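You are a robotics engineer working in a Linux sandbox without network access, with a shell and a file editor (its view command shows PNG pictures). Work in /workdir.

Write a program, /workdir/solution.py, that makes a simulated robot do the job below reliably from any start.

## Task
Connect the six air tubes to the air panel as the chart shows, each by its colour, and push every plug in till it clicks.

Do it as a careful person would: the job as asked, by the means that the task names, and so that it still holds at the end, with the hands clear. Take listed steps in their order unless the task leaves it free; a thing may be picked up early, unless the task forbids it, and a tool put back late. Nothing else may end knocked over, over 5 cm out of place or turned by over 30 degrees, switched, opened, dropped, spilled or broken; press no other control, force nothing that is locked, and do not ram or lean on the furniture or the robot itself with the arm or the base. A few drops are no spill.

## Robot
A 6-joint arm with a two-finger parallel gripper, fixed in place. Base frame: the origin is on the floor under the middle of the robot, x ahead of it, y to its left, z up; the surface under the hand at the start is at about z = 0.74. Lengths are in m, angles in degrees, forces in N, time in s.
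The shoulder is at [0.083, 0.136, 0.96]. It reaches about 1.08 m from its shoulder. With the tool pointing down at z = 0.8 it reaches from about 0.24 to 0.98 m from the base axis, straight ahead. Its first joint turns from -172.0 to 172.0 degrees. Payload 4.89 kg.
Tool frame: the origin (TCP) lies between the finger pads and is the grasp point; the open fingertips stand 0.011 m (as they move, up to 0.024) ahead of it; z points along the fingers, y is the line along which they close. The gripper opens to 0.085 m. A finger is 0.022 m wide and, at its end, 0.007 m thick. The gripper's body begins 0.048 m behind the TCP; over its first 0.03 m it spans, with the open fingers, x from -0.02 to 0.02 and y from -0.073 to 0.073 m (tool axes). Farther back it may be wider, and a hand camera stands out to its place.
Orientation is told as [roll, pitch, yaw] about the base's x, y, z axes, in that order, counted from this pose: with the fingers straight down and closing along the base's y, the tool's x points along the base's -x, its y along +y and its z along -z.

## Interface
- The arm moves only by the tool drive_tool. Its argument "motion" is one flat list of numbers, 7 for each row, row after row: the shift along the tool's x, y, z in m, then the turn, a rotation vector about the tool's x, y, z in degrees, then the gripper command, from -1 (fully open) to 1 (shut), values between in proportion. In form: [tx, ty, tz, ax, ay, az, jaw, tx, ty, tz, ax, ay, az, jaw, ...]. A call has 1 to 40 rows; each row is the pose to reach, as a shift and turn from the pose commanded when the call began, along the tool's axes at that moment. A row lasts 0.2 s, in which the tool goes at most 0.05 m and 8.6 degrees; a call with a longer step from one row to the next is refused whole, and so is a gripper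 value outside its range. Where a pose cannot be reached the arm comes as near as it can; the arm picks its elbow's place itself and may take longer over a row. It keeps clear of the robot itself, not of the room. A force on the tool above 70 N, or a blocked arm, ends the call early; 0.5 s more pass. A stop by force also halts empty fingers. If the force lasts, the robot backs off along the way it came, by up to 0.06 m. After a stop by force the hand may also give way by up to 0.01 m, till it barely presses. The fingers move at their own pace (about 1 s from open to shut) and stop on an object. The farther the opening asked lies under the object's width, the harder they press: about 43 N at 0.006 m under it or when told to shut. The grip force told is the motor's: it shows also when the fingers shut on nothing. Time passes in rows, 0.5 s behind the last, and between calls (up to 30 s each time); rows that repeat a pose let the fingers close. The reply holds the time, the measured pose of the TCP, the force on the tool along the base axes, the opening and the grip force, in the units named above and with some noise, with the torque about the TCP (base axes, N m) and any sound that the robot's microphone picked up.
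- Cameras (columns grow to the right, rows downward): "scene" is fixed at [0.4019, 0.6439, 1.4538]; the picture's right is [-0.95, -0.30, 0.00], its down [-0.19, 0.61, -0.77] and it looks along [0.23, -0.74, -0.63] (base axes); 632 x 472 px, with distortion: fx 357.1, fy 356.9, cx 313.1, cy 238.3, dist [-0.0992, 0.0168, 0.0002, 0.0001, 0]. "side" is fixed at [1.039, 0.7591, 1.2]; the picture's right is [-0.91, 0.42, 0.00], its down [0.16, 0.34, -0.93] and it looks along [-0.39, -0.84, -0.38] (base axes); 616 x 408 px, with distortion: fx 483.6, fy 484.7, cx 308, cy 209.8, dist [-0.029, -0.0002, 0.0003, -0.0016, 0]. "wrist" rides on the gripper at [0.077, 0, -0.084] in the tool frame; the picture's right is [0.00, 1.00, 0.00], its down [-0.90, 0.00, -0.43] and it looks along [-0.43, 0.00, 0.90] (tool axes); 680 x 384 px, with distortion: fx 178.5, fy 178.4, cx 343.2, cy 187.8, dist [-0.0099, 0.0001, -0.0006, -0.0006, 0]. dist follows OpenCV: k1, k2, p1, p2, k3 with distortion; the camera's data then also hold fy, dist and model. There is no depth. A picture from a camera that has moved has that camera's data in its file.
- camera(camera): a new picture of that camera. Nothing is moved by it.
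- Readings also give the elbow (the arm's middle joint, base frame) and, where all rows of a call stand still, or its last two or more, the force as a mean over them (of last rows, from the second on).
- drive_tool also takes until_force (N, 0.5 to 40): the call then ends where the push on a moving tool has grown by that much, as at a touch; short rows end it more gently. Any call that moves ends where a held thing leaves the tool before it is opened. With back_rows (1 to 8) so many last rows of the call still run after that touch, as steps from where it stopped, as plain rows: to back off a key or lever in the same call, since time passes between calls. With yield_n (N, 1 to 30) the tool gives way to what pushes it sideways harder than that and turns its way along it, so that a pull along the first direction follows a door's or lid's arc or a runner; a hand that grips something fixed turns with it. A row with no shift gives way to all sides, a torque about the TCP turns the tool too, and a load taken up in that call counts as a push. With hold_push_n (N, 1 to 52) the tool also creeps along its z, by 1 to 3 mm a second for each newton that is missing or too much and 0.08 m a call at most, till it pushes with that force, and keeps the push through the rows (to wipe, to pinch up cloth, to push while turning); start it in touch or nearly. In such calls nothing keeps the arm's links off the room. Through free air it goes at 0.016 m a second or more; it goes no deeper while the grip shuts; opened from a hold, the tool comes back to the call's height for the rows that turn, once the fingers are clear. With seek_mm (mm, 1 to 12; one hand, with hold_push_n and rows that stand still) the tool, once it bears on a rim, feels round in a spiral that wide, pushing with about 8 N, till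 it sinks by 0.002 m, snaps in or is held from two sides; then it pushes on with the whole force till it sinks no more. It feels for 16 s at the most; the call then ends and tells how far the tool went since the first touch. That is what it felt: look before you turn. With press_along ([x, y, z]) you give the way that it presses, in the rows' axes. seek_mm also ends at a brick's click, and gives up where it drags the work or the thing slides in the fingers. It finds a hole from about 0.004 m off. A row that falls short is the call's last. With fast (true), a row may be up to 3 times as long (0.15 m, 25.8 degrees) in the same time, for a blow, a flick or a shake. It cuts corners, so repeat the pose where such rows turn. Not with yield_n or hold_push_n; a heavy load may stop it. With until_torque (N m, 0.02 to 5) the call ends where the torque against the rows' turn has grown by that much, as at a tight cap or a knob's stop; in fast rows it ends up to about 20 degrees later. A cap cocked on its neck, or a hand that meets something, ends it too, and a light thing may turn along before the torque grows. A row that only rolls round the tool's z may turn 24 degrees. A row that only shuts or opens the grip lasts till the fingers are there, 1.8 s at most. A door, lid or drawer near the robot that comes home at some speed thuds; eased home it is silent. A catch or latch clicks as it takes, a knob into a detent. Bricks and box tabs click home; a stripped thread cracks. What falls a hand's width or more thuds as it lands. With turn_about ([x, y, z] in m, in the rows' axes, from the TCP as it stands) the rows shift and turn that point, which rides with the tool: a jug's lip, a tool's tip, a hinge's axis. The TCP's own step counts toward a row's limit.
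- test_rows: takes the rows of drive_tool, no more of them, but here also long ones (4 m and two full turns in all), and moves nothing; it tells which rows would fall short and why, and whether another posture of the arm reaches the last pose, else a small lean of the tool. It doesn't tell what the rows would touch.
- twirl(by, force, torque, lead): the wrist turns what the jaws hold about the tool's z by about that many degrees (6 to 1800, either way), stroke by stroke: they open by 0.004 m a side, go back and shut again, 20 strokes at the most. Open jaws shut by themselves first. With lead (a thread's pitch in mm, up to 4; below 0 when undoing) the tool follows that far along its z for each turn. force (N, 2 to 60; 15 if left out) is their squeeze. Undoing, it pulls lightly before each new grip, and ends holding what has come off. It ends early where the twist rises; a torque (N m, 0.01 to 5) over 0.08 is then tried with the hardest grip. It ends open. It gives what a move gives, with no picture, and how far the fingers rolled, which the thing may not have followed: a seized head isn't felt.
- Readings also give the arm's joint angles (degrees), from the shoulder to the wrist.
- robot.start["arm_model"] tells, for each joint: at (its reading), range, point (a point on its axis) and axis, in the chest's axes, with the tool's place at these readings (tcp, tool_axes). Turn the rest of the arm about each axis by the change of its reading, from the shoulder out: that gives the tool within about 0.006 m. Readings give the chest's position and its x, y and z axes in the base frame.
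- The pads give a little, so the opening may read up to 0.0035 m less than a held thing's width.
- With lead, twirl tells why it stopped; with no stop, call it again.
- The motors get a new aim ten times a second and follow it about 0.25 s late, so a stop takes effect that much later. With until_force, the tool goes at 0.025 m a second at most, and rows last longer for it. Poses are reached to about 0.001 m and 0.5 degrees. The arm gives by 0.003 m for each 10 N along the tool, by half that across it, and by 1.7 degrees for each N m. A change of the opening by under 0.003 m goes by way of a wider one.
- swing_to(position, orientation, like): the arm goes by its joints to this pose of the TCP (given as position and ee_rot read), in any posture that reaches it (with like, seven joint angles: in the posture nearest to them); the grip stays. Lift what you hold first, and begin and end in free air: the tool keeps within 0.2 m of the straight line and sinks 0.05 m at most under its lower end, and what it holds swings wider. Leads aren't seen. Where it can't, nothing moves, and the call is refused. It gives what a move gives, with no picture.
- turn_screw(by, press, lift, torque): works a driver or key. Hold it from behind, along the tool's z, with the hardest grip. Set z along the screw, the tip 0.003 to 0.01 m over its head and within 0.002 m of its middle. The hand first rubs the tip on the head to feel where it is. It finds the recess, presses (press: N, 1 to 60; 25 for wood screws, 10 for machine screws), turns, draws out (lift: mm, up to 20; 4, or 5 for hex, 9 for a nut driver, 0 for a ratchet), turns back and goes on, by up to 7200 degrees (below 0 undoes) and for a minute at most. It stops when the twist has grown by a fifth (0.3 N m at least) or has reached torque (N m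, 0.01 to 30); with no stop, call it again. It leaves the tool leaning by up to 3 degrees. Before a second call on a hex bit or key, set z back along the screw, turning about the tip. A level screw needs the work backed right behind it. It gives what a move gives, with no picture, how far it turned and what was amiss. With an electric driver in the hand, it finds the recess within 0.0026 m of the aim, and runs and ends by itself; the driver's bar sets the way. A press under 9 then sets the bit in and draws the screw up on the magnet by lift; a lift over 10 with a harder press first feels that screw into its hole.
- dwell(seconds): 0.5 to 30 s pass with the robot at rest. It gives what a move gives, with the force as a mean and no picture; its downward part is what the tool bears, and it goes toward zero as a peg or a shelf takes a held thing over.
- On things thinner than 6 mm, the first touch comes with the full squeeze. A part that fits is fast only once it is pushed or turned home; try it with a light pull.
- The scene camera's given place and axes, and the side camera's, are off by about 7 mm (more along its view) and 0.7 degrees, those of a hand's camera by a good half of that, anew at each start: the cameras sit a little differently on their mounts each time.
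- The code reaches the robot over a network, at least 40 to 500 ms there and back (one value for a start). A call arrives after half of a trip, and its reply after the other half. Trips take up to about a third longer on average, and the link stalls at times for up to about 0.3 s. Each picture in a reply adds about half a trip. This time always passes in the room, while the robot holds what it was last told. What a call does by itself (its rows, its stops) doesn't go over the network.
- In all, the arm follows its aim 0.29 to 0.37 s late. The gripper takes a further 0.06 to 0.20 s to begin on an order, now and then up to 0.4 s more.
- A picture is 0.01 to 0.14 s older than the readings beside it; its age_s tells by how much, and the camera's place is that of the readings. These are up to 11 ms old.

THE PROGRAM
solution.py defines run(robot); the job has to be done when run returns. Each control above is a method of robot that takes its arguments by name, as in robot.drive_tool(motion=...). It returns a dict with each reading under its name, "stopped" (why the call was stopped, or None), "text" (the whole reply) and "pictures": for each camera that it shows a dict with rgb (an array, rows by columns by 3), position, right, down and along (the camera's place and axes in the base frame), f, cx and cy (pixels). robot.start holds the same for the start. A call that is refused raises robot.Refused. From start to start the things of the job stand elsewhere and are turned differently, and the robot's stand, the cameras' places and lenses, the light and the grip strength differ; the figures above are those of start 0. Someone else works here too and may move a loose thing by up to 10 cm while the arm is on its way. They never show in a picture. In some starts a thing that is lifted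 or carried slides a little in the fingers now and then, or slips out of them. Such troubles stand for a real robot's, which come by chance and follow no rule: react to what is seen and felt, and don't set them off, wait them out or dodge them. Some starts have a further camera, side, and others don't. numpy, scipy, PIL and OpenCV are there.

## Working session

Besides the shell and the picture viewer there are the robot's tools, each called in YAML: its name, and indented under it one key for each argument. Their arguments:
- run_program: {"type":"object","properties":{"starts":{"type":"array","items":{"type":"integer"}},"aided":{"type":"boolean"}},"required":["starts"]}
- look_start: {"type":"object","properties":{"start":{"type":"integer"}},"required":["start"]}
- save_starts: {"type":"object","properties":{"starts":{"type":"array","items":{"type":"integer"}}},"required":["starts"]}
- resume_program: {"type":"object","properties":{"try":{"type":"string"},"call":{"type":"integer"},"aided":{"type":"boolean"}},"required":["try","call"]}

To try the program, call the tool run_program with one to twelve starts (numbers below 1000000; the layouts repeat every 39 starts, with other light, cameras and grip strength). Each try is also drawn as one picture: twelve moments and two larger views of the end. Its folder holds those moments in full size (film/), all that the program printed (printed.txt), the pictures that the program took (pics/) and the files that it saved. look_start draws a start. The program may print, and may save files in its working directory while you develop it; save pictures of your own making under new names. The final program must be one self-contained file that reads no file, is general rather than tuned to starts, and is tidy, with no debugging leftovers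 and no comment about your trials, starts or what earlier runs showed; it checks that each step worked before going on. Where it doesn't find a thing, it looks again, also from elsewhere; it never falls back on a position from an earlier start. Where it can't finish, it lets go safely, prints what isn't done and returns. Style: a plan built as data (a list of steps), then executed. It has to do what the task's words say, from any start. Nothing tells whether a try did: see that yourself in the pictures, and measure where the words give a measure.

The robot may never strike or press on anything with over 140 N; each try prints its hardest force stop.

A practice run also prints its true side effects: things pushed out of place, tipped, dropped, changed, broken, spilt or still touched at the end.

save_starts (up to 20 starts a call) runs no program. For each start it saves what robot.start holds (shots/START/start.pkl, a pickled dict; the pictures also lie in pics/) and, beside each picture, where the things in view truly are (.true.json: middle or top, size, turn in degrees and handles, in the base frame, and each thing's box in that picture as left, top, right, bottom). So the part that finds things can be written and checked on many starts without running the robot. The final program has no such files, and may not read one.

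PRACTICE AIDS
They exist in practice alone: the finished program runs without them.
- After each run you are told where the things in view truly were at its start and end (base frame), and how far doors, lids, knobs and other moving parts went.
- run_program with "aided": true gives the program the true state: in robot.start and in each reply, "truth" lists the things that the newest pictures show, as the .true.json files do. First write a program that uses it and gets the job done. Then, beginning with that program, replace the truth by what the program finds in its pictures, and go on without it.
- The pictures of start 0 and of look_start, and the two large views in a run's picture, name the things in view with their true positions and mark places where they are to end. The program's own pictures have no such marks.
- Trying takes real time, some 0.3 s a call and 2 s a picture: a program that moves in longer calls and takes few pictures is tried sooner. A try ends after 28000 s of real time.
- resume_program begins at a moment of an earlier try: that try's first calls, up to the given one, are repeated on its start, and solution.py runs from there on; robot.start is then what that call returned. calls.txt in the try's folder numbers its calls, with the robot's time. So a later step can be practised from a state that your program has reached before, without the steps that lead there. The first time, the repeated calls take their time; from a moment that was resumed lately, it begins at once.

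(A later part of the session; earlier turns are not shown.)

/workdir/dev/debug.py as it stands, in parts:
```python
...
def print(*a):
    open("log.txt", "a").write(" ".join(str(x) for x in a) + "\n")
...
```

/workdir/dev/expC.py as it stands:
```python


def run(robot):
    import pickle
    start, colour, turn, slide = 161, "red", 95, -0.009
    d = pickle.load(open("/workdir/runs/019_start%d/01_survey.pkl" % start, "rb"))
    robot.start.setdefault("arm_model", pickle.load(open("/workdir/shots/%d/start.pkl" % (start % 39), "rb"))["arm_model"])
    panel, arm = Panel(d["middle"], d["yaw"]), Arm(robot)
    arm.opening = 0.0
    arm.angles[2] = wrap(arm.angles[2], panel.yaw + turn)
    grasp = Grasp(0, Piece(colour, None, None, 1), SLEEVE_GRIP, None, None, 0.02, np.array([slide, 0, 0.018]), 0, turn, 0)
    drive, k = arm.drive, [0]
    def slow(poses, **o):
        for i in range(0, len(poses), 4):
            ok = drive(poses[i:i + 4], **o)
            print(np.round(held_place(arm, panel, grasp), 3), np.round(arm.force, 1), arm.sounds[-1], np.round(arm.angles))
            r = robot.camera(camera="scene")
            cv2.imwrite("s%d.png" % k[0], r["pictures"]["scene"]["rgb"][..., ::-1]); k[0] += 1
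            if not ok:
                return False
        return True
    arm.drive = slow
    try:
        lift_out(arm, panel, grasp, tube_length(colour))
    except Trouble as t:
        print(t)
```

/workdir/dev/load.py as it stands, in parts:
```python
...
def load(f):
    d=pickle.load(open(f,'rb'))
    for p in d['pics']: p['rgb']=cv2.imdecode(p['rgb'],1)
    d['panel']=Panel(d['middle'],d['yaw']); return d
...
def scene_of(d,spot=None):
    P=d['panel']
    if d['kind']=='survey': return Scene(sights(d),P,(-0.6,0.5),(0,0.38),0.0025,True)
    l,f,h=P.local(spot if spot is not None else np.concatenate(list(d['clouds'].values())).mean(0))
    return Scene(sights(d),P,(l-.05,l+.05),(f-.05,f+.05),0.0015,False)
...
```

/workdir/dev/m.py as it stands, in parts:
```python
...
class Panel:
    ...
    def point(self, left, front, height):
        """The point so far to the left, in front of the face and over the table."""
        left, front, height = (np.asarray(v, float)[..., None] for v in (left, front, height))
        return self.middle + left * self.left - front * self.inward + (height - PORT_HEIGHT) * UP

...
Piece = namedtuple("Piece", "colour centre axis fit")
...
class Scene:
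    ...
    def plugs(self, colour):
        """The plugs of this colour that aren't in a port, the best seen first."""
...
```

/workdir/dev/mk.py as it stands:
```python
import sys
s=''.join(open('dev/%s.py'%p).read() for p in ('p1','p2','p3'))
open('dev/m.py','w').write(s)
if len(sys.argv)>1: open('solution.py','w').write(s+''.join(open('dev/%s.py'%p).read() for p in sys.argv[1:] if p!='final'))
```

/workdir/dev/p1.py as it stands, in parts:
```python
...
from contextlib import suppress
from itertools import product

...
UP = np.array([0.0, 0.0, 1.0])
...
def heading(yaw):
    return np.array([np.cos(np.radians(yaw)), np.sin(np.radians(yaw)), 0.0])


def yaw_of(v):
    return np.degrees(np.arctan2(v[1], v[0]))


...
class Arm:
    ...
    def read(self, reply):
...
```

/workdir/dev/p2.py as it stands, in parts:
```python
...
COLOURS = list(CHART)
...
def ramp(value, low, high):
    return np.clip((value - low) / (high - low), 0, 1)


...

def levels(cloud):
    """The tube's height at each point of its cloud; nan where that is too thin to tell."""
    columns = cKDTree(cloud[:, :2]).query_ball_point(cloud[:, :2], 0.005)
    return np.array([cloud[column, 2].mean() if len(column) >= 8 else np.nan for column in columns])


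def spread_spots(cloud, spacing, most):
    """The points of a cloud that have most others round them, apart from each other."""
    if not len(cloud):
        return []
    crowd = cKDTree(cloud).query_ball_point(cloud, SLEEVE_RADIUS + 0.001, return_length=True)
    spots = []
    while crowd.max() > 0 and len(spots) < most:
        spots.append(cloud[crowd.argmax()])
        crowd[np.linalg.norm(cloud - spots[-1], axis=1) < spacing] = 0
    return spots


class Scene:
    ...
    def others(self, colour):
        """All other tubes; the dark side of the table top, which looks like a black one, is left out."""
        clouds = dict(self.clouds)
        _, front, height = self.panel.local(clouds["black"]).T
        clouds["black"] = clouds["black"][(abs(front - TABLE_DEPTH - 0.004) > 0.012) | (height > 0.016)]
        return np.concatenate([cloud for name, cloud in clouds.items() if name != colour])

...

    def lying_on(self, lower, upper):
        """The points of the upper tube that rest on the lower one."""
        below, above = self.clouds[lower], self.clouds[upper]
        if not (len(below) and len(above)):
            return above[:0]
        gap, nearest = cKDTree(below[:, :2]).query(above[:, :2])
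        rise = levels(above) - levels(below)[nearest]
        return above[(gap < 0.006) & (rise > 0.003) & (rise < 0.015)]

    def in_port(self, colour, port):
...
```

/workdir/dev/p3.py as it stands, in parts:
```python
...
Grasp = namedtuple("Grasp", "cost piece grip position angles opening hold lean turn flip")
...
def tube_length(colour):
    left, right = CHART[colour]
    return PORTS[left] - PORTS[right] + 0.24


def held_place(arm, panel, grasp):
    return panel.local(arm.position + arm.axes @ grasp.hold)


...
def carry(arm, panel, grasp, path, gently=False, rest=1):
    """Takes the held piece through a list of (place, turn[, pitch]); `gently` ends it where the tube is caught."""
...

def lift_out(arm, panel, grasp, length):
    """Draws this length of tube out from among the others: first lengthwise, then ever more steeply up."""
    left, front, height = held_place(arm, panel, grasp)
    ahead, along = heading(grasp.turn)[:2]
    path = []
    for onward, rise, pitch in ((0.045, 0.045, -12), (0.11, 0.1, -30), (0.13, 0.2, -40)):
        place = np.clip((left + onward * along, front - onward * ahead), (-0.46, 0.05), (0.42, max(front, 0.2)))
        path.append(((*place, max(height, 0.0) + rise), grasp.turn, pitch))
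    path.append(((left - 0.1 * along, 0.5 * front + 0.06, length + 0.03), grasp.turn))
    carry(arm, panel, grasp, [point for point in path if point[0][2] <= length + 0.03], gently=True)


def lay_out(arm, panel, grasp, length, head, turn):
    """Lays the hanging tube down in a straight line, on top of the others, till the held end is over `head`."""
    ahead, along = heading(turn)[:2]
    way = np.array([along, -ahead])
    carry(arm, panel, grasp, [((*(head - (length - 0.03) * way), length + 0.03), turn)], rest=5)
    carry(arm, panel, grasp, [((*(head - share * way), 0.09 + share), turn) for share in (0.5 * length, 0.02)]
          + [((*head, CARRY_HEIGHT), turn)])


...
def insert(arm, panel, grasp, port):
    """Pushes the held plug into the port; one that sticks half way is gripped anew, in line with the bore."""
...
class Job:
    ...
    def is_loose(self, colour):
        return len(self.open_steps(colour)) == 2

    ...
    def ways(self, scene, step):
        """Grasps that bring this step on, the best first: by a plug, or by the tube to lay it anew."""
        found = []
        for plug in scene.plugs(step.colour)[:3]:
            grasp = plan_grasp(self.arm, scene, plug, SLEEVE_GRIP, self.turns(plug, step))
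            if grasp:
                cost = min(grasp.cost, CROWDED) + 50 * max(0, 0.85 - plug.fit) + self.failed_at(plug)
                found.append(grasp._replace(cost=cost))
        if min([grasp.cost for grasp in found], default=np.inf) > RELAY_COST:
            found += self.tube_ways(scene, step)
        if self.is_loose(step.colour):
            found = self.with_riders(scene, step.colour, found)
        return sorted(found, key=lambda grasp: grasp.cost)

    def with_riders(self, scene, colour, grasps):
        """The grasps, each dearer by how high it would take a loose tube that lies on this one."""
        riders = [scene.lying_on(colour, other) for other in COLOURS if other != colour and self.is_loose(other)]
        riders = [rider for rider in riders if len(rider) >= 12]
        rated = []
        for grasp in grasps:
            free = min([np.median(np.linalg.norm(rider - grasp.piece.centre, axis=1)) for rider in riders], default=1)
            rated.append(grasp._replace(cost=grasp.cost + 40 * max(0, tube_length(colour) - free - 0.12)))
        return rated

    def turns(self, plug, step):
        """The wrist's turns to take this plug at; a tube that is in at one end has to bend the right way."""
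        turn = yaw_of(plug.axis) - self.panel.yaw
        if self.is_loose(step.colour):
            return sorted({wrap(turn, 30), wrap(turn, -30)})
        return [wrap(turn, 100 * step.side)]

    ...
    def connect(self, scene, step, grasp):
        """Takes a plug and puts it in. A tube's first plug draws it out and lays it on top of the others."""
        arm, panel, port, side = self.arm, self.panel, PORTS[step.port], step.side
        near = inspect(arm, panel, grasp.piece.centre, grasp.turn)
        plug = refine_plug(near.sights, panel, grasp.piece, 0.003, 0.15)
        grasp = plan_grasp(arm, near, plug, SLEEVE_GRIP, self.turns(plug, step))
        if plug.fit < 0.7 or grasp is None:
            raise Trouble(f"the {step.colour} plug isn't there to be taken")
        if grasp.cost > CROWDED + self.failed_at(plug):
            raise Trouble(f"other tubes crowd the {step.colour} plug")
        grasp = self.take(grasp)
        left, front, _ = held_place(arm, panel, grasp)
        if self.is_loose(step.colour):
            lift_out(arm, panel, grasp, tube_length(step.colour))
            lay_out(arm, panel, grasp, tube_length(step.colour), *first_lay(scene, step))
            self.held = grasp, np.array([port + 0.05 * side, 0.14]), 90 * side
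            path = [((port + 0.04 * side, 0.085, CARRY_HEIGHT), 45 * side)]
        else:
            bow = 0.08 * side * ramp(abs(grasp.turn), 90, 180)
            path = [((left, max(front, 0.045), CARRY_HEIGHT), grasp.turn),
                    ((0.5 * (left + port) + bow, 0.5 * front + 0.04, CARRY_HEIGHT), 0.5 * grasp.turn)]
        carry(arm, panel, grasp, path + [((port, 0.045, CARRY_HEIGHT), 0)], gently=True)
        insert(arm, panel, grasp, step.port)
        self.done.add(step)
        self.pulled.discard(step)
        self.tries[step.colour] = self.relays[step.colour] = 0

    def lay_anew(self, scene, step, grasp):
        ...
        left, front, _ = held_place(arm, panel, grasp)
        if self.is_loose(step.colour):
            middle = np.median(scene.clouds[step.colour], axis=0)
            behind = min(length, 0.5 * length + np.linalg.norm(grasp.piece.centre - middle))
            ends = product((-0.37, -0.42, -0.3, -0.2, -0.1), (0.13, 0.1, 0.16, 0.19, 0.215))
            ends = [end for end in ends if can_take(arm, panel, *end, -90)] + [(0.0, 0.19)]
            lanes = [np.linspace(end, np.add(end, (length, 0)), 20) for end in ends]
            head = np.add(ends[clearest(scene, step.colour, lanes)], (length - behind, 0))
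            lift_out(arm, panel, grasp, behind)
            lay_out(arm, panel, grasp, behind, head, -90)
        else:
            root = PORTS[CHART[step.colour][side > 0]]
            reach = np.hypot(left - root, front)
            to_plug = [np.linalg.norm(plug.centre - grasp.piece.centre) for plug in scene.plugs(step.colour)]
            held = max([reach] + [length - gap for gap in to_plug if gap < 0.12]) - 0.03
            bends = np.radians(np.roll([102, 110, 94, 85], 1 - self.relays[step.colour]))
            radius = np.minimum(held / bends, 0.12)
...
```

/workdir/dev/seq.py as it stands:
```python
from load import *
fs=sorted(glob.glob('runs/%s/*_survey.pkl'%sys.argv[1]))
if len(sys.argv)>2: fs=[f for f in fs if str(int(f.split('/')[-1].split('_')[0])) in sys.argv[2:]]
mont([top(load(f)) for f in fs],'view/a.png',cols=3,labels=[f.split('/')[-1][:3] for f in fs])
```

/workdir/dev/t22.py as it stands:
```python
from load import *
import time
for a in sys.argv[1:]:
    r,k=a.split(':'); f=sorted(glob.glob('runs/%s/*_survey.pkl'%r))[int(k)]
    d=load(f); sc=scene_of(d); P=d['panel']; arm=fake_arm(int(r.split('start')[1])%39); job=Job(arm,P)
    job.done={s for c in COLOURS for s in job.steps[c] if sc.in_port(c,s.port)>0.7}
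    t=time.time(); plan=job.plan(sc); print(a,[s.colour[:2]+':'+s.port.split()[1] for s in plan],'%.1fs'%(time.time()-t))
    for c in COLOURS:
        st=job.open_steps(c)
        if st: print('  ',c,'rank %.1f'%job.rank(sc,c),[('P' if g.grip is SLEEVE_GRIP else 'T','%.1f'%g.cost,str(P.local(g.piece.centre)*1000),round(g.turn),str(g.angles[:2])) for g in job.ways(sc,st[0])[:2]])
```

View /workdir/view/a.png

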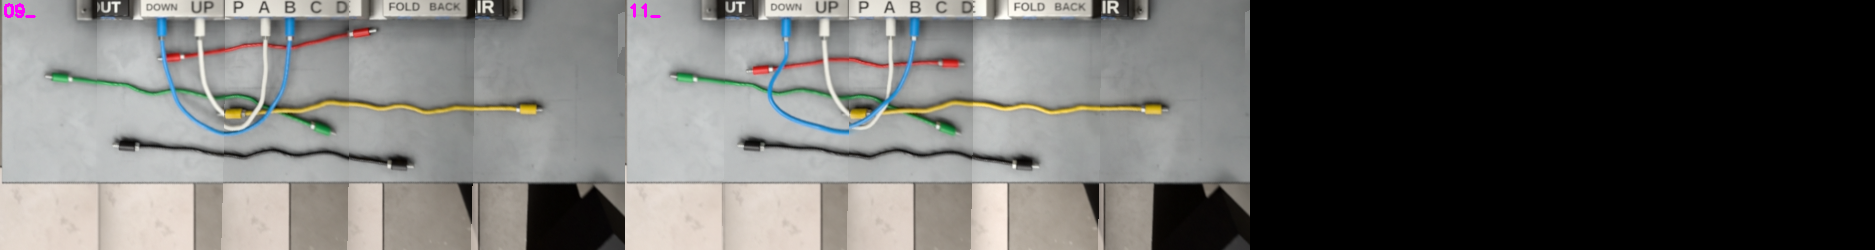

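```bash
cd /workdir && python3 - <<'E'
p=open('dev/p2.py').read()
def rep(a,b):
    global p
    assert p.count(a)==1,(p.count(a),a)
    p=p.replace(a,b)
rep('''        rise = levels(above) - levels(below)[nearest]
        return above[(gap < 0.006) & (rise > 0.003) & (rise < 0.015)]
''','''        rise = self.levels[upper] - self.levels[lower][nearest]
        return above[(gap < 0.006) & (rise > 0.003) & (rise < 0.015)]

    def room_ahead(self, piece):
        """How far this piece can go the way it points before it meets a tube that lies higher."""
        way = yaw_of(piece.axis)
        frame = np.array([heading(way), heading(way + 90), UP])
        ahead, aside, over = frame @ (self.others(piece.colour) - piece.centre).T
        return ahead[(ahead > 0) & (abs(aside) < 0.02) & (over > 0.01)].min(initial=1.0)
''')
a=p.index("def levels(cloud):"); b=p.index("def spread_spots(")
p=p[:a]+p[b:]
rep('''    def lying_on(self''','''    @cached_property
    def levels(self):
        """Each tube's height at the points of its cloud; nan where that is too thin to tell."""
        return {colour: np.array([cloud[column, 2].mean() if len(column) >= 8 else np.nan
                                  for column in cKDTree(cloud[:, :2]).query_ball_point(cloud[:, :2], 0.005)])
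                for colour, cloud in self.clouds.items() if len(cloud)}

    def lying_on(self''')
open('dev/p2.py','w').write(p)
p=open('dev/p1.py').read()
rep("from itertools import product","from functools import cached_property\nfrom itertools import product")
open('dev/p1.py','w').write(p)
p=open('dev/p3.py').read()
rep('''def lift_out(arm, panel, grasp, length):
    """Draws this length of tube out from among the others: first lengthwise, then ever more steeply up."""
    left, front, height = held_place(arm, panel, grasp)
''','''def lift_out(arm, scene, grasp, length):
    """Draws this length of tube out from among the others: first lengthwise, then ever more steeply up."""
    panel, first = scene.panel, np.clip(scene.room_ahead(grasp.piece) - 0.045, -0.015, 0.05)
    left, front, height = held_place(arm, panel, grasp)
''')
rep("((0.045, 0.045, -12), (0.11, 0.1, -30), (0.13, 0.2, -40))","((first, 0.055, -15), (0.11, 0.11, -30), (0.13, 0.2, -40))")
rep("lift_out(arm, panel, grasp, tube_length(step.colour))","lift_out(arm, scene, grasp, tube_length(step.colour))")
rep("lift_out(arm, panel, grasp, behind)","lift_out(arm, scene, grasp, behind)")
rep("            found = self.with_riders(scene, step.colour, found)\n","            found = [grasp._replace(cost=grasp.cost + self.hindrance(scene, grasp.piece)) for grasp in found]\n")
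a=p.index("    def with_riders("); b=p.index("    def turns(self")
p=p[:a]+'''    def hindrance(self, scene, piece):
        """The cost of drawing a loose tube out by this piece: another may ride up on it, or a loop hold it down."""
        riding = looped = 0.0
        for other in set(COLOURS) - {piece.colour}:
            if not self.is_loose(other):
                over = scene.clouds[other] - piece.centre
                looped += ramp(np.linalg.norm(over[over[:, 2] > 0.01, :2], axis=1).min(initial=1.0), 0.07, 0.025)
            elif len(rider := scene.lying_on(piece.colour, other)) >= 12:
                free = np.median(np.linalg.norm(rider - piece.centre, axis=1))
                riding = max(riding, tube_length(piece.colour) - free - 0.12)
        return 40 * riding + 4 * looped

'''+p[b:]
open('dev/p3.py','w').write(p)
E
sed -i 's/start, colour, turn, slide = .*/start, colour, turn, slide = 165, "blue", -84, -0.009/; s/lift_out(arm, panel, grasp, tube_length(colour))/lift_out(arm, type("S", (), dict(panel=panel, room_ahead=lambda p: 1)), grasp, tube_length(colour))/' dev/expC.py; python3 dev/mk.py expC; python3 dev/t22.py 019_start161:4 019_start165:10 019_start171:10 | cut -c1-200; python3 dev/seq.py 019_start165 20 26 28; python3 --version
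```

```text
019_start161:4 ['re:FOLD', 're:E', 'bl:OUT', 'bl:P', 'gr:BACK', 'gr:C', 'ye:AIR', 'ye:D'] 1.4s
   black rank -7.5 [('P', '0.0', '[277.3 206.5   6. ]', 87, '[0. 0.]'), ('P', '1.3', '[-158.5  238.     6.5]', -95, '[ 0.  -4.2]')]
   red rank -16.4 [('P', '3.5', '[-99.4  24.9   9.4]', -77, '[14.  -0.6]'), ('P', '8.2', '[202.8  62.1   6.1]', 95, '[0. 0.]')]
   green rank -0.6 [('P', '0.7', '[384.1  94.3   9.1]', 88, '[0.  4.1]'), ('P', '10.5', '[-35.6 178.7   6.4]', -109, '[0. 0.]')]
   yellow rank -0.4 [('P', '0.0', '[-364.7  146.5    6.1]', -90, '[0. 0.]'), ('P', '23.5', '[106.3 153.6   7. ]', 93, '[0. 0.]')]
019_start165:10 ['ye:AIR', 'ye:D', 'bl:DOWN', 'bl:B'] 0.8s
   blue rank 3.0 [('P', '6.6', '[-155.5   95.7    6.3]', -84, '[0. 0.]'), ('P', '10.9', '[272.6 135.7   5.9]', 95, '[14.  0.]')]
   yellow rank -0.9 [('P', '0.0', '[-371.3  155.1    5.8]', -85, '[0. 0.]'), ('P', '2.1', '[ 98.3 199.3   5.7]', 96, '[0. 0.]')]
019_start171:10 ['gr:BACK', 'gr:C'] 0.3s
   green rank 2.8 [('P', '6.1', '[265.6 120.1   6. ]', 80, '[0. 0.]'), ('P', '27.6', '[-161.2  162.3    6.4]', -91, '[0. 0.]')]
Python 3.13.15
```

resume_program:
  try: "019_start165"
  call: 457

```text
start 165: the program ran to its end; ended at 948 s after 4 calls; force stops 1, the hardest at 70 N; side effects: air blue b is still touched; air red tube is still touched; picture: runs/021_start165/film.png
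truly, at the start (base frame, m): black air tube middle [0.666, 0.133, 0.743]; black plug middle [0.836, 0.274, 0.747], turned -56.0 degrees; black plug middle [0.495, -0.008, 0.747], turned 131.0 degrees; blue air tube middle [0.664, -0.043, 0.748]; blue plug middle [0.824, 0.105, 0.747], turned -47.0 degrees; blue plug middle [0.496, -0.181, 0.747], turned 130.0 degrees; white air tube middle [0.598, -0.166, 0.744]; white plug middle [0.748, -0.081, 0.747], turned 123.0 degrees; white plug middle [0.45, -0.254, 0.747], turned 125.0 degrees; red air tube middle [0.781, 0.006, 0.744]; red plug middle [0.898, 0.109, 0.747], turned 129.0 degrees; red plug middle [0.673, -0.104, 0.747], turned -42.0 degrees; green air tube middle [0.702, -0.006, 0.752]; green plug middle [0.791, 0.191, 0.747], turned 152.0 degrees; green plug middle [0.643, -0.208, 0.795], turned 72.0 degrees; yellow air tube middle [0.517, -0.085, 0.743]
truly, at the end (base frame, m): black air tube middle [0.792, 0.11, 0.771]; black plug middle [0.79, -0.044, 0.777], turned 144.0 degrees; black plug middle [0.94, 0.106, 0.776], turned 24.0 degrees; blue air tube middle [0.659, -0.033, 0.759]; blue plug middle [0.796, 0.134, 0.747], turned 140.0 degrees; blue plug middle [0.525, -0.198, 0.803], turned 42.0 degrees; white air tube middle [0.746, 0.038, 0.768]; white plug middle [0.847, 0.013, 0.776], turned 60.0 degrees; white plug middle [0.765, -0.069, 0.776], turned 69.0 degrees; red air tube middle [0.566, -0.168, 0.797]; red plug middle [0.608, -0.226, 0.778], turned 81.0 degrees; red plug middle [0.666, -0.168, 0.776], turned 46.0 degrees; green air tube middle [0.573, -0.111, 0.767]; green plug middle [0.571, -0.263, 0.776], turned 40.0 degrees; green plug middle [0.716, -0.118, 0.776], turned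 50.0 degrees; yellow air tube middle [0.514, -0.084, 0.743]
[-0.194  0.09   0.05 ] [ 3.1  0.9 -1.6]  [   0.  -13. -129.]
[-0.205  0.089  0.062] [ 6.1  2.3 -4.2]  [   0.  -15. -129.]
the blue tube is caught
```

View /workdir/view/a.png

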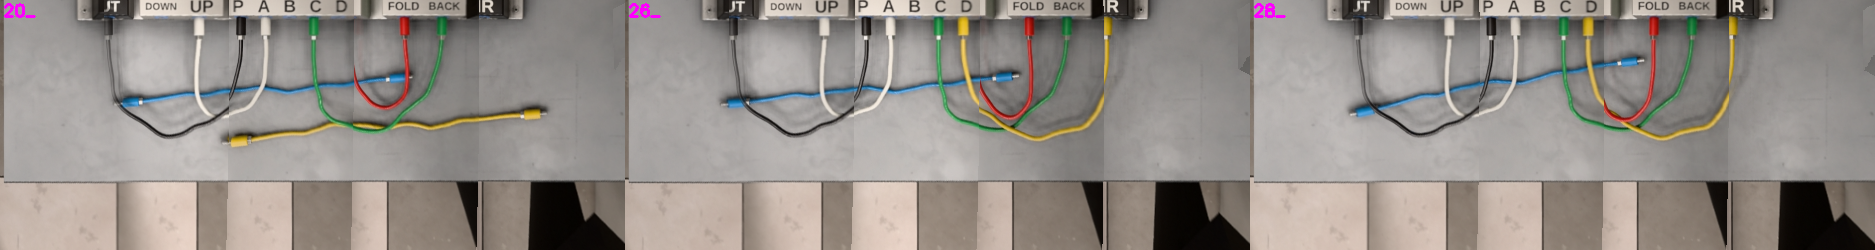

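```bash
cd /workdir && python3 - <<'E'
p=open('dev/p3.py').read()
a=p.index("def lift_out("); b=p.index("def lay_out(")
p=p[:a]+'''def lift_out(arm, scene, grasp, length):
    """Draws this length of tube out from among the others: first lengthwise, then ever more steeply up."""
    panel, room = scene.panel, np.clip(scene.room_ahead(grasp.piece) - 0.04, -0.03, 0.05)
    left, front, height = held_place(arm, panel, grasp)
    ahead, along = heading(grasp.turn)[:2]
    path = []
    for onward, rise, pitch in ((min(room, 0), 0.012, 0), (room, 0.065, -15), (0.1, 0.12, -30), (0.12, 0.2, -40)):
        place = np.clip((left + onward * along, front - onward * ahead),
                        (-0.46, min(front + rise, 0.05)), (0.42, max(front, 0.2)))
        path.append(((*place, max(height, 0.0) + rise), grasp.turn, pitch))
    path.append(((left - 0.1 * along, 0.5 * front + 0.06, length + 0.03), grasp.turn))
    carry(arm, panel, grasp, [point for point in path if point[0][2] <= length + 0.03], gently=True)


'''+p[b:]
open('dev/p3.py','w').write(p)
p=open('dev/expC.py').read()
p=p.replace('''    grasp = Grasp(0, Piece(colour, None, None, 1),''','''    import sys; sys.path.insert(0, "/workdir/dev"); import load
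    scene = load.scene_of(load.load("/workdir/runs/019_start%d/%02d_survey.pkl" % (start, number)))
    piece = min(scene.plugs(colour), key=lambda p: np.linalg.norm(p.centre - arm.position))
    print("room", scene.room_ahead(piece))
    grasp = Grasp(0, piece,''').replace('type("S", (), dict(panel=panel, room_ahead=lambda p: 1))','scene').replace('start, colour, turn, slide = 165,','number, start, colour, turn, slide = 20, 165,')
open('dev/expC.py','w').write(p)
E
python3 dev/mk.py expC
```

```text
(no output)
```

resume_program:
  try: "019_start165"
  call: 457

```text
start 165: the program ran to its end; ended at 979 s after 24 calls; force stops 0; side effects: air blue b is still touched; picture: runs/022_start165/film.png
truly, at the start (base frame, m): black air tube middle [0.666, 0.133, 0.743]; black plug middle [0.836, 0.274, 0.747], turned -56.0 degrees; black plug middle [0.495, -0.008, 0.747], turned 131.0 degrees; blue air tube middle [0.664, -0.043, 0.748]; blue plug middle [0.824, 0.105, 0.747], turned -47.0 degrees; blue plug middle [0.496, -0.181, 0.747], turned 130.0 degrees; white air tube middle [0.598, -0.166, 0.744]; white plug middle [0.748, -0.081, 0.747], turned 123.0 degrees; white plug middle [0.45, -0.254, 0.747], turned 125.0 degrees; red air tube middle [0.781, 0.006, 0.744]; red plug middle [0.898, 0.109, 0.747], turned 129.0 degrees; red plug middle [0.673, -0.104, 0.747], turned -42.0 degrees; green air tube middle [0.702, -0.006, 0.752]; green plug middle [0.791, 0.191, 0.747], turned 152.0 degrees; green plug middle [0.643, -0.208, 0.795], turned 72.0 degrees; yellow air tube middle [0.517, -0.085, 0.743]
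truly, at the end (base frame, m): black air tube middle [0.792, 0.11, 0.771]; black plug middle [0.79, -0.044, 0.777], turned 144.0 degrees; black plug middle [0.94, 0.106, 0.776], turned 24.0 degrees; blue air tube middle [0.698, 0.019, 1.071]; blue plug middle [0.733, 0.06, 0.864], turned -130.0 degrees; blue plug middle [0.619, -0.079, 1.216], turned -102.0 degrees; white air tube middle [0.746, 0.038, 0.768]; white plug middle [0.847, 0.013, 0.776], turned 60.0 degrees; white plug middle [0.765, -0.069, 0.776], turned 69.0 degrees; red air tube middle [0.576, -0.141, 0.765]; red plug middle [0.609, -0.225, 0.776], turned 53.0 degrees; red plug middle [0.667, -0.167, 0.776], turned 43.0 degrees; green air tube middle [0.573, -0.111, 0.767]; green plug middle [0.571, -0.263, 0.776], turned 40.0 degrees; green plug middle [0.716, -0.118, 0.776], turned 49.0 degrees; yellow air tube middle [0.514, -0.084, 0.743]
room 0.007672010262760887
[-0.1  0.1  0. ] [0.3 0.2 0.2]  [   0.   -4. -129.]
[-0.1  0.1  0.1] [ 1.3  1.  -1.5]  [  -0.  -16. -129.]
[-0.2  0.1  0.1] [ 0.   0.4 -0.8]  [   0.  -23. -129.]
[-0.2  0.1  0.1] [0.2 0.2 0.1]  [   0.  -28. -129.]
[-0.3  0.1  0.2] [-0.6 -0.4 -1. ]  [  -0.  -35. -129.]
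[-0.3  0.1  0.2] [-0.7  0.  -0.8]  [   0.  -38. -129.]
[-0.2  0.1  0.3] [-0.4  0.  -1.5]  [  -0.  -32. -129.]
[-0.2  0.1  0.3] [-0.3 -0.1 -0.8]  [   0.  -25. -129.]
[-0.2  0.1  0.4] [ 1.1 -0.5  0.1]  [  -0.  -19. -129.]
[-0.1  0.1  0.4] [ 0.4 -0.3 -0.2]  [  -0.  -11. -129.]
[-0.1  0.1  0.4] [ 0.1  0.2 -1.1]  [   0.   -5. -129.]
[-0.1  0.1  0.5] [ 0.6  0.3 -1.3]  [  -0.    0. -129.]
```

```bash
cd /workdir && python3 dev/mk.py debug
```

```text
(no output)
```

run_program:
  starts: [208,199,197,201,202,203,206,207]

```text
start 208: the program ran to its end; ended at 1245 s after 589 calls; force stops 0; side effects: none; picture: runs/023_start208/film.png
truly, at the start (base frame, m): black air tube middle [0.788, 0.0, 0.743]; black plug middle [0.958, 0.142, 0.747], turned -46.0 degrees; black plug middle [0.617, -0.141, 0.747], turned 131.0 degrees; blue air tube middle [0.724, -0.145, 0.749]; blue plug middle [0.888, -0.016, 0.748], turned -77.0 degrees; blue plug middle [0.613, -0.328, 0.747], turned 157.0 degrees; white air tube middle [0.745, -0.278, 0.744]; white plug middle [0.868, -0.157, 0.747], turned 139.0 degrees; white plug middle [0.622, -0.4, 0.747], turned -57.0 degrees; red air tube middle [0.852, -0.1, 0.744]; red plug middle [0.961, 0.01, 0.747], turned 138.0 degrees; red plug middle [0.742, -0.209, 0.747], turned -46.0 degrees; green air tube middle [0.764, -0.043, 0.75]; green plug middle [0.948, 0.055, 0.747], turned -50.0 degrees; green plug middle [0.566, -0.042, 0.723], turned 85.0 degrees; yellow air tube middle [0.622, -0.179, 0.745]
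truly, at the end (base frame, m): black air tube middle [0.899, 0.004, 0.771]; black plug middle [1.046, 0.0, 0.776], turned 48.0 degrees; black plug middle [0.896, -0.15, 0.776], turned 39.0 degrees; blue air tube middle [0.846, -0.05, 0.776]; blue plug middle [0.991, -0.055, 0.776], turned -131.0 degrees; blue plug middle [0.847, -0.2, 0.776], turned -138.0 degrees; white air tube middle [0.852, -0.067, 0.772]; white plug middle [0.953, -0.093, 0.776], turned -136.0 degrees; white plug middle [0.871, -0.175, 0.776], turned -134.0 degrees; red air tube middle [0.682, -0.246, 0.769]; red plug middle [0.716, -0.33, 0.776], turned -120.0 degrees; red plug middle [0.773, -0.273, 0.776], turned -144.0 degrees; green air tube middle [0.678, -0.22, 0.765]; green plug middle [0.676, -0.369, 0.776], turned -135.0 degrees; green plug middle [0.822, -0.224, 0.776], turned -135.0 degrees; yellow air tube middle [0.633, -0.255, 0.77]
All twelve plugs clicked in. rounds 13 1079 s

start 199: the program ran to its end; ended at 2557 s after 1181 calls; force stops 0; side effects: none; picture: runs/023_start199/film.png
truly, at the start (base frame, m): black air tube middle [0.515, -0.143, 0.743]; black plug middle [0.669, 0.016, 0.747], turned -50.0 degrees; black plug middle [0.361, -0.302, 0.747], turned 137.0 degrees; blue air tube middle [0.562, -0.249, 0.743]; blue plug middle [0.716, -0.095, 0.747], turned -46.0 degrees; blue plug middle [0.409, -0.403, 0.747], turned -47.0 degrees; white air tube middle [0.629, -0.312, 0.751]; white plug middle [0.752, -0.191, 0.747], turned 128.0 degrees; white plug middle [0.506, -0.433, 0.747], turned -46.0 degrees; red air tube middle [0.687, -0.175, 0.744]; red plug middle [0.789, -0.059, 0.747], turned 141.0 degrees; red plug middle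 [0.584, -0.292, 0.747], turned -43.0 degrees; green air tube middle [0.742, -0.19, 0.754]; green plug middle [0.877, -0.022, 0.747], turned 139.0 degrees; green plug middle [0.631, -0.366, 0.802], turned -18.0 degrees; yellow air tube middle [0.585, -0.128, 0.743]
truly, at the end (base frame, m): black air tube middle [0.725, -0.094, 0.779]; black plug middle [0.587, -0.247, 0.751], turned 33.0 degrees; black plug middle [0.904, -0.07, 0.776], turned 49.0 degrees; blue air tube middle [0.705, -0.123, 0.776]; blue plug middle [0.85, -0.126, 0.776], turned 45.0 degrees; blue plug middle [0.705, -0.271, 0.776], turned 46.0 degrees; white air tube middle [0.705, -0.144, 0.775]; white plug middle [0.73, -0.246, 0.776], turned 46.0 degrees; white plug middle [0.811, -0.164, 0.776], turned 45.0 degrees; red air tube middle [0.54, -0.318, 0.77]; red plug middle [0.574, -0.401, 0.776], turned -143.0 degrees; red plug middle [0.631, -0.345, 0.776], turned 45.0 degrees; green air tube middle [0.557, -0.283, 0.765]; green plug middle [0.68, -0.294, 0.776], turned 43.0 degrees; green plug middle [0.535, -0.439, 0.776], turned 44.0 degrees; yellow air tube middle [0.481, -0.338, 0.771]
Not done: black to VALVE P. rounds 32 1946 s

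start 197: the program ran to its end; ended at 1263 s after 600 calls; force stops 0; side effects: none; picture: runs/023_start197/film.png
truly, at the start (base frame, m): black air tube middle [0.665, -0.019, 0.743]; black plug middle [0.829, 0.129, 0.747], turned -54.0 degrees; black plug middle [0.501, -0.168, 0.747], turned 133.0 degrees; blue air tube middle [0.661, -0.22, 0.749]; blue plug middle [0.842, -0.098, 0.747], turned 126.0 degrees; blue plug middle [0.48, -0.341, 0.747], turned -58.0 degrees; white air tube middle [0.631, -0.311, 0.746]; white plug middle [0.769, -0.207, 0.747], turned -53.0 degrees; white plug middle [0.488, -0.407, 0.747], turned 124.0 degrees; red air tube middle [0.677, -0.203, 0.753]; red plug middle [0.761, -0.073, 0.748], turned -78.0 degrees; red plug middle [0.597, -0.336, 0.758], turned 173.0 degrees; green air tube middle [0.702, -0.188, 0.743]; green plug middle [0.817, -0.003, 0.747], turned -30.0 degrees; green plug middle [0.586, -0.373, 0.747], turned 113.0 degrees; yellow air tube middle [0.555, -0.156, 0.743]
truly, at the end (base frame, m): black air tube middle [0.756, -0.068, 0.774]; black plug middle [0.905, -0.071, 0.776], turned -157.0 degrees; black plug middle [0.754, -0.221, 0.776], turned -129.0 degrees; blue air tube middle [0.705, -0.121, 0.774]; blue plug middle [0.85, -0.126, 0.776], turned -136.0 degrees; blue plug middle [0.705, -0.27, 0.776], turned 48.0 degrees; white air tube middle [0.705, -0.144, 0.772]; white plug middle [0.811, -0.164, 0.776], turned 44.0 degrees; white plug middle [0.73, -0.246, 0.776], turned 46.0 degrees; red air tube middle [0.546, -0.313, 0.777]; red plug middle [0.631, -0.344, 0.776], turned 44.0 degrees; red plug middle [0.574, -0.401, 0.776], turned 47.0 degrees;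 green air tube middle [0.538, -0.288, 0.765]; green plug middle [0.68, -0.295, 0.776], turned -167.0 degrees; green plug middle [0.536, -0.44, 0.776], turned -139.0 degrees; yellow air tube middle [0.486, -0.331, 0.766]
All twelve plugs clicked in. rounds 13 1075 s

start 201: the program ran to its end; ended at 1182 s after 559 calls; force stops 0; side effects: none; picture: runs/023_start201/film.png
truly, at the start (base frame, m): black air tube middle [0.521, -0.072, 0.743]; black plug middle [0.666, 0.095, 0.747], turned -42.0 degrees; black plug middle [0.377, -0.24, 0.747], turned 140.0 degrees; blue air tube middle [0.542, -0.222, 0.749]; blue plug middle [0.68, -0.054, 0.747], turned 143.0 degrees; blue plug middle [0.404, -0.39, 0.747], turned -41.0 degrees; white air tube middle [0.628, -0.222, 0.744]; white plug middle [0.749, -0.1, 0.747], turned 136.0 degrees; white plug middle [0.508, -0.346, 0.747], turned -45.0 degrees; red air tube middle [0.735, -0.005, 0.747]; red plug middle [0.887, 0.025, 0.747], turned -82.0 degrees; red plug middle [0.581, -0.014, 0.749], turned 87.0 degrees; green air tube middle [0.707, -0.087, 0.743]; green plug middle [0.856, 0.071, 0.747], turned -46.0 degrees; green plug middle [0.562, -0.249, 0.747], turned -47.0 degrees; yellow air tube middle [0.647, -0.113, 0.746]
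truly, at the end (base frame, m): black air tube middle [0.758, 0.004, 0.769]; black plug middle [0.755, -0.15, 0.776], turned 53.0 degrees; black plug middle [0.905, 0.0, 0.776], turned 29.0 degrees; blue air tube middle [0.702, -0.052, 0.771]; blue plug middle [0.705, -0.2, 0.776], turned 45.0 degrees; blue plug middle [0.85, -0.055, 0.776], turned 45.0 degrees; white air tube middle [0.711, -0.067, 0.768]; white plug middle [0.73, -0.175, 0.776], turned -140.0 degrees; white plug middle [0.811, -0.093, 0.776], turned -128.0 degrees; red air tube middle [0.541, -0.247, 0.773]; red plug middle [0.631, -0.273, 0.776], turned -139.0 degrees; red plug middle [0.574, -0.331, 0.776], turned -134.0 degrees; green air tube middle [0.537, -0.219, 0.763]; green plug middle [0.536, -0.369, 0.776], turned 47.0 degrees; green plug middle [0.68, -0.224, 0.776], turned -123.0 degrees; yellow air tube middle [0.486, -0.26, 0.766]
All twelve plugs clicked in. rounds 12 1009 s

start 202: the program ran to its end; ended at 1253 s after 579 calls; force stops 0; side effects: none; picture: runs/023_start202/film.png
truly, at the start (base frame, m): black air tube middle [0.548, 0.072, 0.748]; black plug middle [0.727, 0.202, 0.747], turned -54.0 degrees; black plug middle [0.362, -0.047, 0.747], turned 123.0 degrees; blue air tube middle [0.555, -0.106, 0.746]; blue plug middle [0.725, 0.03, 0.747], turned 148.0 degrees; blue plug middle [0.383, -0.238, 0.747], turned -54.0 degrees; white air tube middle [0.563, -0.118, 0.748]; white plug middle [0.672, 0.016, 0.747], turned 142.0 degrees; white plug middle [0.459, -0.255, 0.747], turned -38.0 degrees; red air tube middle [0.694, 0.047, 0.744]; red plug middle [0.81, 0.15, 0.747], turned 133.0 degrees; red plug middle [0.574, -0.051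, 0.747], turned -53.0 degrees; green air tube middle [0.51, 0.025, 0.743]; green plug middle [0.61, 0.218, 0.747], turned 3.0 degrees; green plug middle [0.404, -0.165, 0.747], turned 149.0 degrees; yellow air tube middle [0.662, -0.034, 0.745]
truly, at the end (base frame, m): black air tube middle [0.716, 0.103, 0.772]; black plug middle [0.719, -0.044, 0.776], turned -134.0 degrees; black plug middle [0.87, 0.106, 0.776], turned -135.0 degrees; blue air tube middle [0.669, 0.055, 0.772]; blue plug middle [0.67, -0.094, 0.776], turned 45.0 degrees; blue plug middle [0.815, 0.051, 0.776], turned 45.0 degrees; white air tube middle [0.668, 0.032, 0.776]; white plug middle [0.776, 0.012, 0.776], turned 49.0 degrees; white plug middle [0.695, -0.069, 0.776], turned 44.0 degrees; red air tube middle [0.505, -0.141, 0.773]; red plug middle [0.539, -0.225, 0.776], turned -137.0 degrees; red plug middle [0.596, -0.167, 0.776], turned 27.0 degrees; green air tube middle [0.499, -0.113, 0.773]; green plug middle [0.5, -0.263, 0.776], turned -123.0 degrees; green plug middle [0.645, -0.118, 0.776], turned 33.0 degrees; yellow air tube middle [0.45, -0.155, 0.763]
All twelve plugs clicked in. rounds 13 1131 s

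start 203: the program ran to its end; ended at 86 s after 45 calls; force stops 0; side effects: none; picture: runs/023_start203/film.png
truly, at the start (base frame, m): black air tube middle [0.664, 0.14, 0.745]; black plug middle [0.806, 0.31, 0.747], turned 140.0 degrees; black plug middle [0.525, -0.033, 0.748], turned -62.0 degrees; blue air tube middle [0.652, -0.065, 0.743]; blue plug middle [0.826, 0.064, 0.747], turned -53.0 degrees; blue plug middle [0.477, -0.195, 0.747], turned -53.0 degrees; white air tube middle [0.657, -0.128, 0.744]; white plug middle [0.781, -0.009, 0.747], turned 133.0 degrees; white plug middle [0.541, -0.256, 0.747], turned -41.0 degrees; red air tube middle [0.759, -0.023, 0.748]; red plug middle [0.884, 0.068, 0.747], turned 126.0 degrees; red plug middle [0.641, -0.123, 0.747], turned -50.0 degrees; green air tube middle [0.781, 0.087, 0.743]; green plug middle [0.959, 0.212, 0.747], turned -59.0 degrees; green plug middle [0.607, -0.044, 0.747], turned 131.0 degrees; yellow air tube middle [0.529, -0.009, 0.743]
truly, at the end (base frame, m): black air tube middle [0.664, 0.14, 0.745]; black plug middle [0.806, 0.31, 0.747], turned 140.0 degrees; black plug middle [0.525, -0.033, 0.748], turned -62.0 degrees; blue air tube middle [0.652, -0.065, 0.743]; blue plug middle [0.826, 0.064, 0.747], turned -53.0 degrees; blue plug middle [0.477, -0.195, 0.747], turned -53.0 degrees; white air tube middle [0.657, -0.128, 0.744]; white plug middle [0.781, -0.009, 0.747], turned 133.0 degrees; white plug middle [0.541, -0.256, 0.747], turned -41.0 degrees; red air tube middle [0.759, -0.023, 0.748]; red plug middle [0.884, 0.068, 0.747], turned 126.0 degrees; red plug middle [0.641, -0.123, 0.747], turned -50.0 degrees; green air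 tube middle [0.781, 0.087, 0.743]; green plug middle [0.959, 0.212, 0.747], turned -59.0 degrees; green plug middle [0.607, -0.044, 0.747], turned 131.0 degrees; yellow air tube middle [0.529, -0.009, 0.743]
No tube is connected: the ports can't be measured. rounds 0 62 s

start 206: the program ran to its end; ended at 1315 s after 572 calls; force stops 0; side effects: none; picture: runs/023_start206/film.png
truly, at the start (base frame, m): black air tube middle [0.696, 0.009, 0.743]; black plug middle [0.848, 0.169, 0.747], turned -46.0 degrees; black plug middle [0.546, -0.154, 0.747], turned 138.0 degrees; blue air tube middle [0.648, -0.216, 0.743]; blue plug middle [0.828, -0.095, 0.747], turned 138.0 degrees; blue plug middle [0.454, -0.312, 0.747], turned -69.0 degrees; white air tube middle [0.628, -0.277, 0.744]; white plug middle [0.763, -0.17, 0.747], turned 145.0 degrees; white plug middle [0.494, -0.386, 0.747], turned 130.0 degrees; red air tube middle [0.777, -0.071, 0.744]; red plug middle [0.879, 0.046, 0.747], turned 139.0 degrees; red plug middle [0.675, -0.187, 0.747], turned -41.0 degrees; green air tube middle [0.679, -0.138, 0.747]; green plug middle [0.767, 0.061, 0.747], turned -34.0 degrees; green plug middle [0.587, -0.335, 0.747], turned 153.0 degrees; yellow air tube middle [0.566, -0.166, 0.743]
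truly, at the end (base frame, m): black air tube middle [0.792, -0.032, 0.769]; black plug middle [0.94, -0.036, 0.776], turned -159.0 degrees; black plug middle [0.79, -0.186, 0.776], turned -134.0 degrees; blue air tube middle [0.735, -0.09, 0.772]; blue plug middle [0.74, -0.235, 0.776], turned 56.0 degrees; blue plug middle [0.885, -0.09, 0.776], turned -1.0 degrees; white air tube middle [0.746, -0.103, 0.768]; white plug middle [0.846, -0.129, 0.776], turned -151.0 degrees; white plug middle [0.765, -0.211, 0.776], turned -127.0 degrees; red air tube middle [0.574, -0.283, 0.772]; red plug middle [0.609, -0.366, 0.776], turned -161.0 degrees; red plug middle [0.666, -0.309, 0.776], turned 43.0 degrees; green air tube middle [0.573, -0.254, 0.762]; green plug middle [0.571, -0.405, 0.776], turned 40.0 degrees; green plug middle [0.716, -0.26, 0.776], turned 179.0 degrees; yellow air tube middle [0.522, -0.296, 0.764]
All twelve plugs clicked in. rounds 12 1097 s

start 207: the program ran to its end; ended at 1516 s after 650 calls; force stops 0; side effects: none; picture: runs/023_start207/film.png
truly, at the start (base frame, m): black air tube middle [0.755, -0.016, 0.743]; black plug middle [0.935, 0.113, 0.747], turned -60.0 degrees; black plug middle [0.575, -0.145, 0.747], turned 127.0 degrees; blue air tube middle [0.703, -0.196, 0.743]; blue plug middle [0.86, -0.046, 0.747], turned -49.0 degrees; blue plug middle [0.555, -0.356, 0.747], turned -42.0 degrees; white air tube middle [0.721, -0.245, 0.744]; white plug middle [0.829, -0.111, 0.747], turned 145.0 degrees; white plug middle [0.601, -0.369, 0.747], turned -48.0 degrees; red air tube middle [0.831, -0.17, 0.744]; red plug middle [0.932, -0.053, 0.747], turned 141.0 degrees; red plug middle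 [0.728, -0.287, 0.747], turned -42.0 degrees; green air tube middle [0.751, -0.115, 0.743]; green plug middle [0.908, 0.036, 0.747], turned -54.0 degrees; green plug middle [0.594, -0.265, 0.747], turned 142.0 degrees; yellow air tube middle [0.577, -0.24, 0.743]
truly, at the end (base frame, m): black air tube middle [0.869, -0.027, 0.767]; black plug middle [1.011, -0.035, 0.775], turned 37.0 degrees; black plug middle [0.861, -0.185, 0.776], turned -137.0 degrees; blue air tube middle [0.806, -0.091, 0.77]; blue plug middle [0.811, -0.235, 0.776], turned -152.0 degrees; blue plug middle [0.956, -0.09, 0.776], turned 0.0 degrees; white air tube middle [0.818, -0.103, 0.771]; white plug middle [0.918, -0.129, 0.776], turned 80.0 degrees; white plug middle [0.836, -0.211, 0.776], turned -88.0 degrees; red air tube middle [0.646, -0.283, 0.77]; red plug middle [0.68, -0.366, 0.776], turned -127.0 degrees; red plug middle [0.737, -0.309, 0.776], turned 49.0 degrees; green air tube middle [0.642, -0.254, 0.768]; green plug middle [0.786, -0.26, 0.776], turned 80.0 degrees; green plug middle [0.642, -0.405, 0.776], turned -132.0 degrees; yellow air tube middle [0.593, -0.296, 0.763]
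All twelve plugs clicked in. rounds 15 1186 s
```

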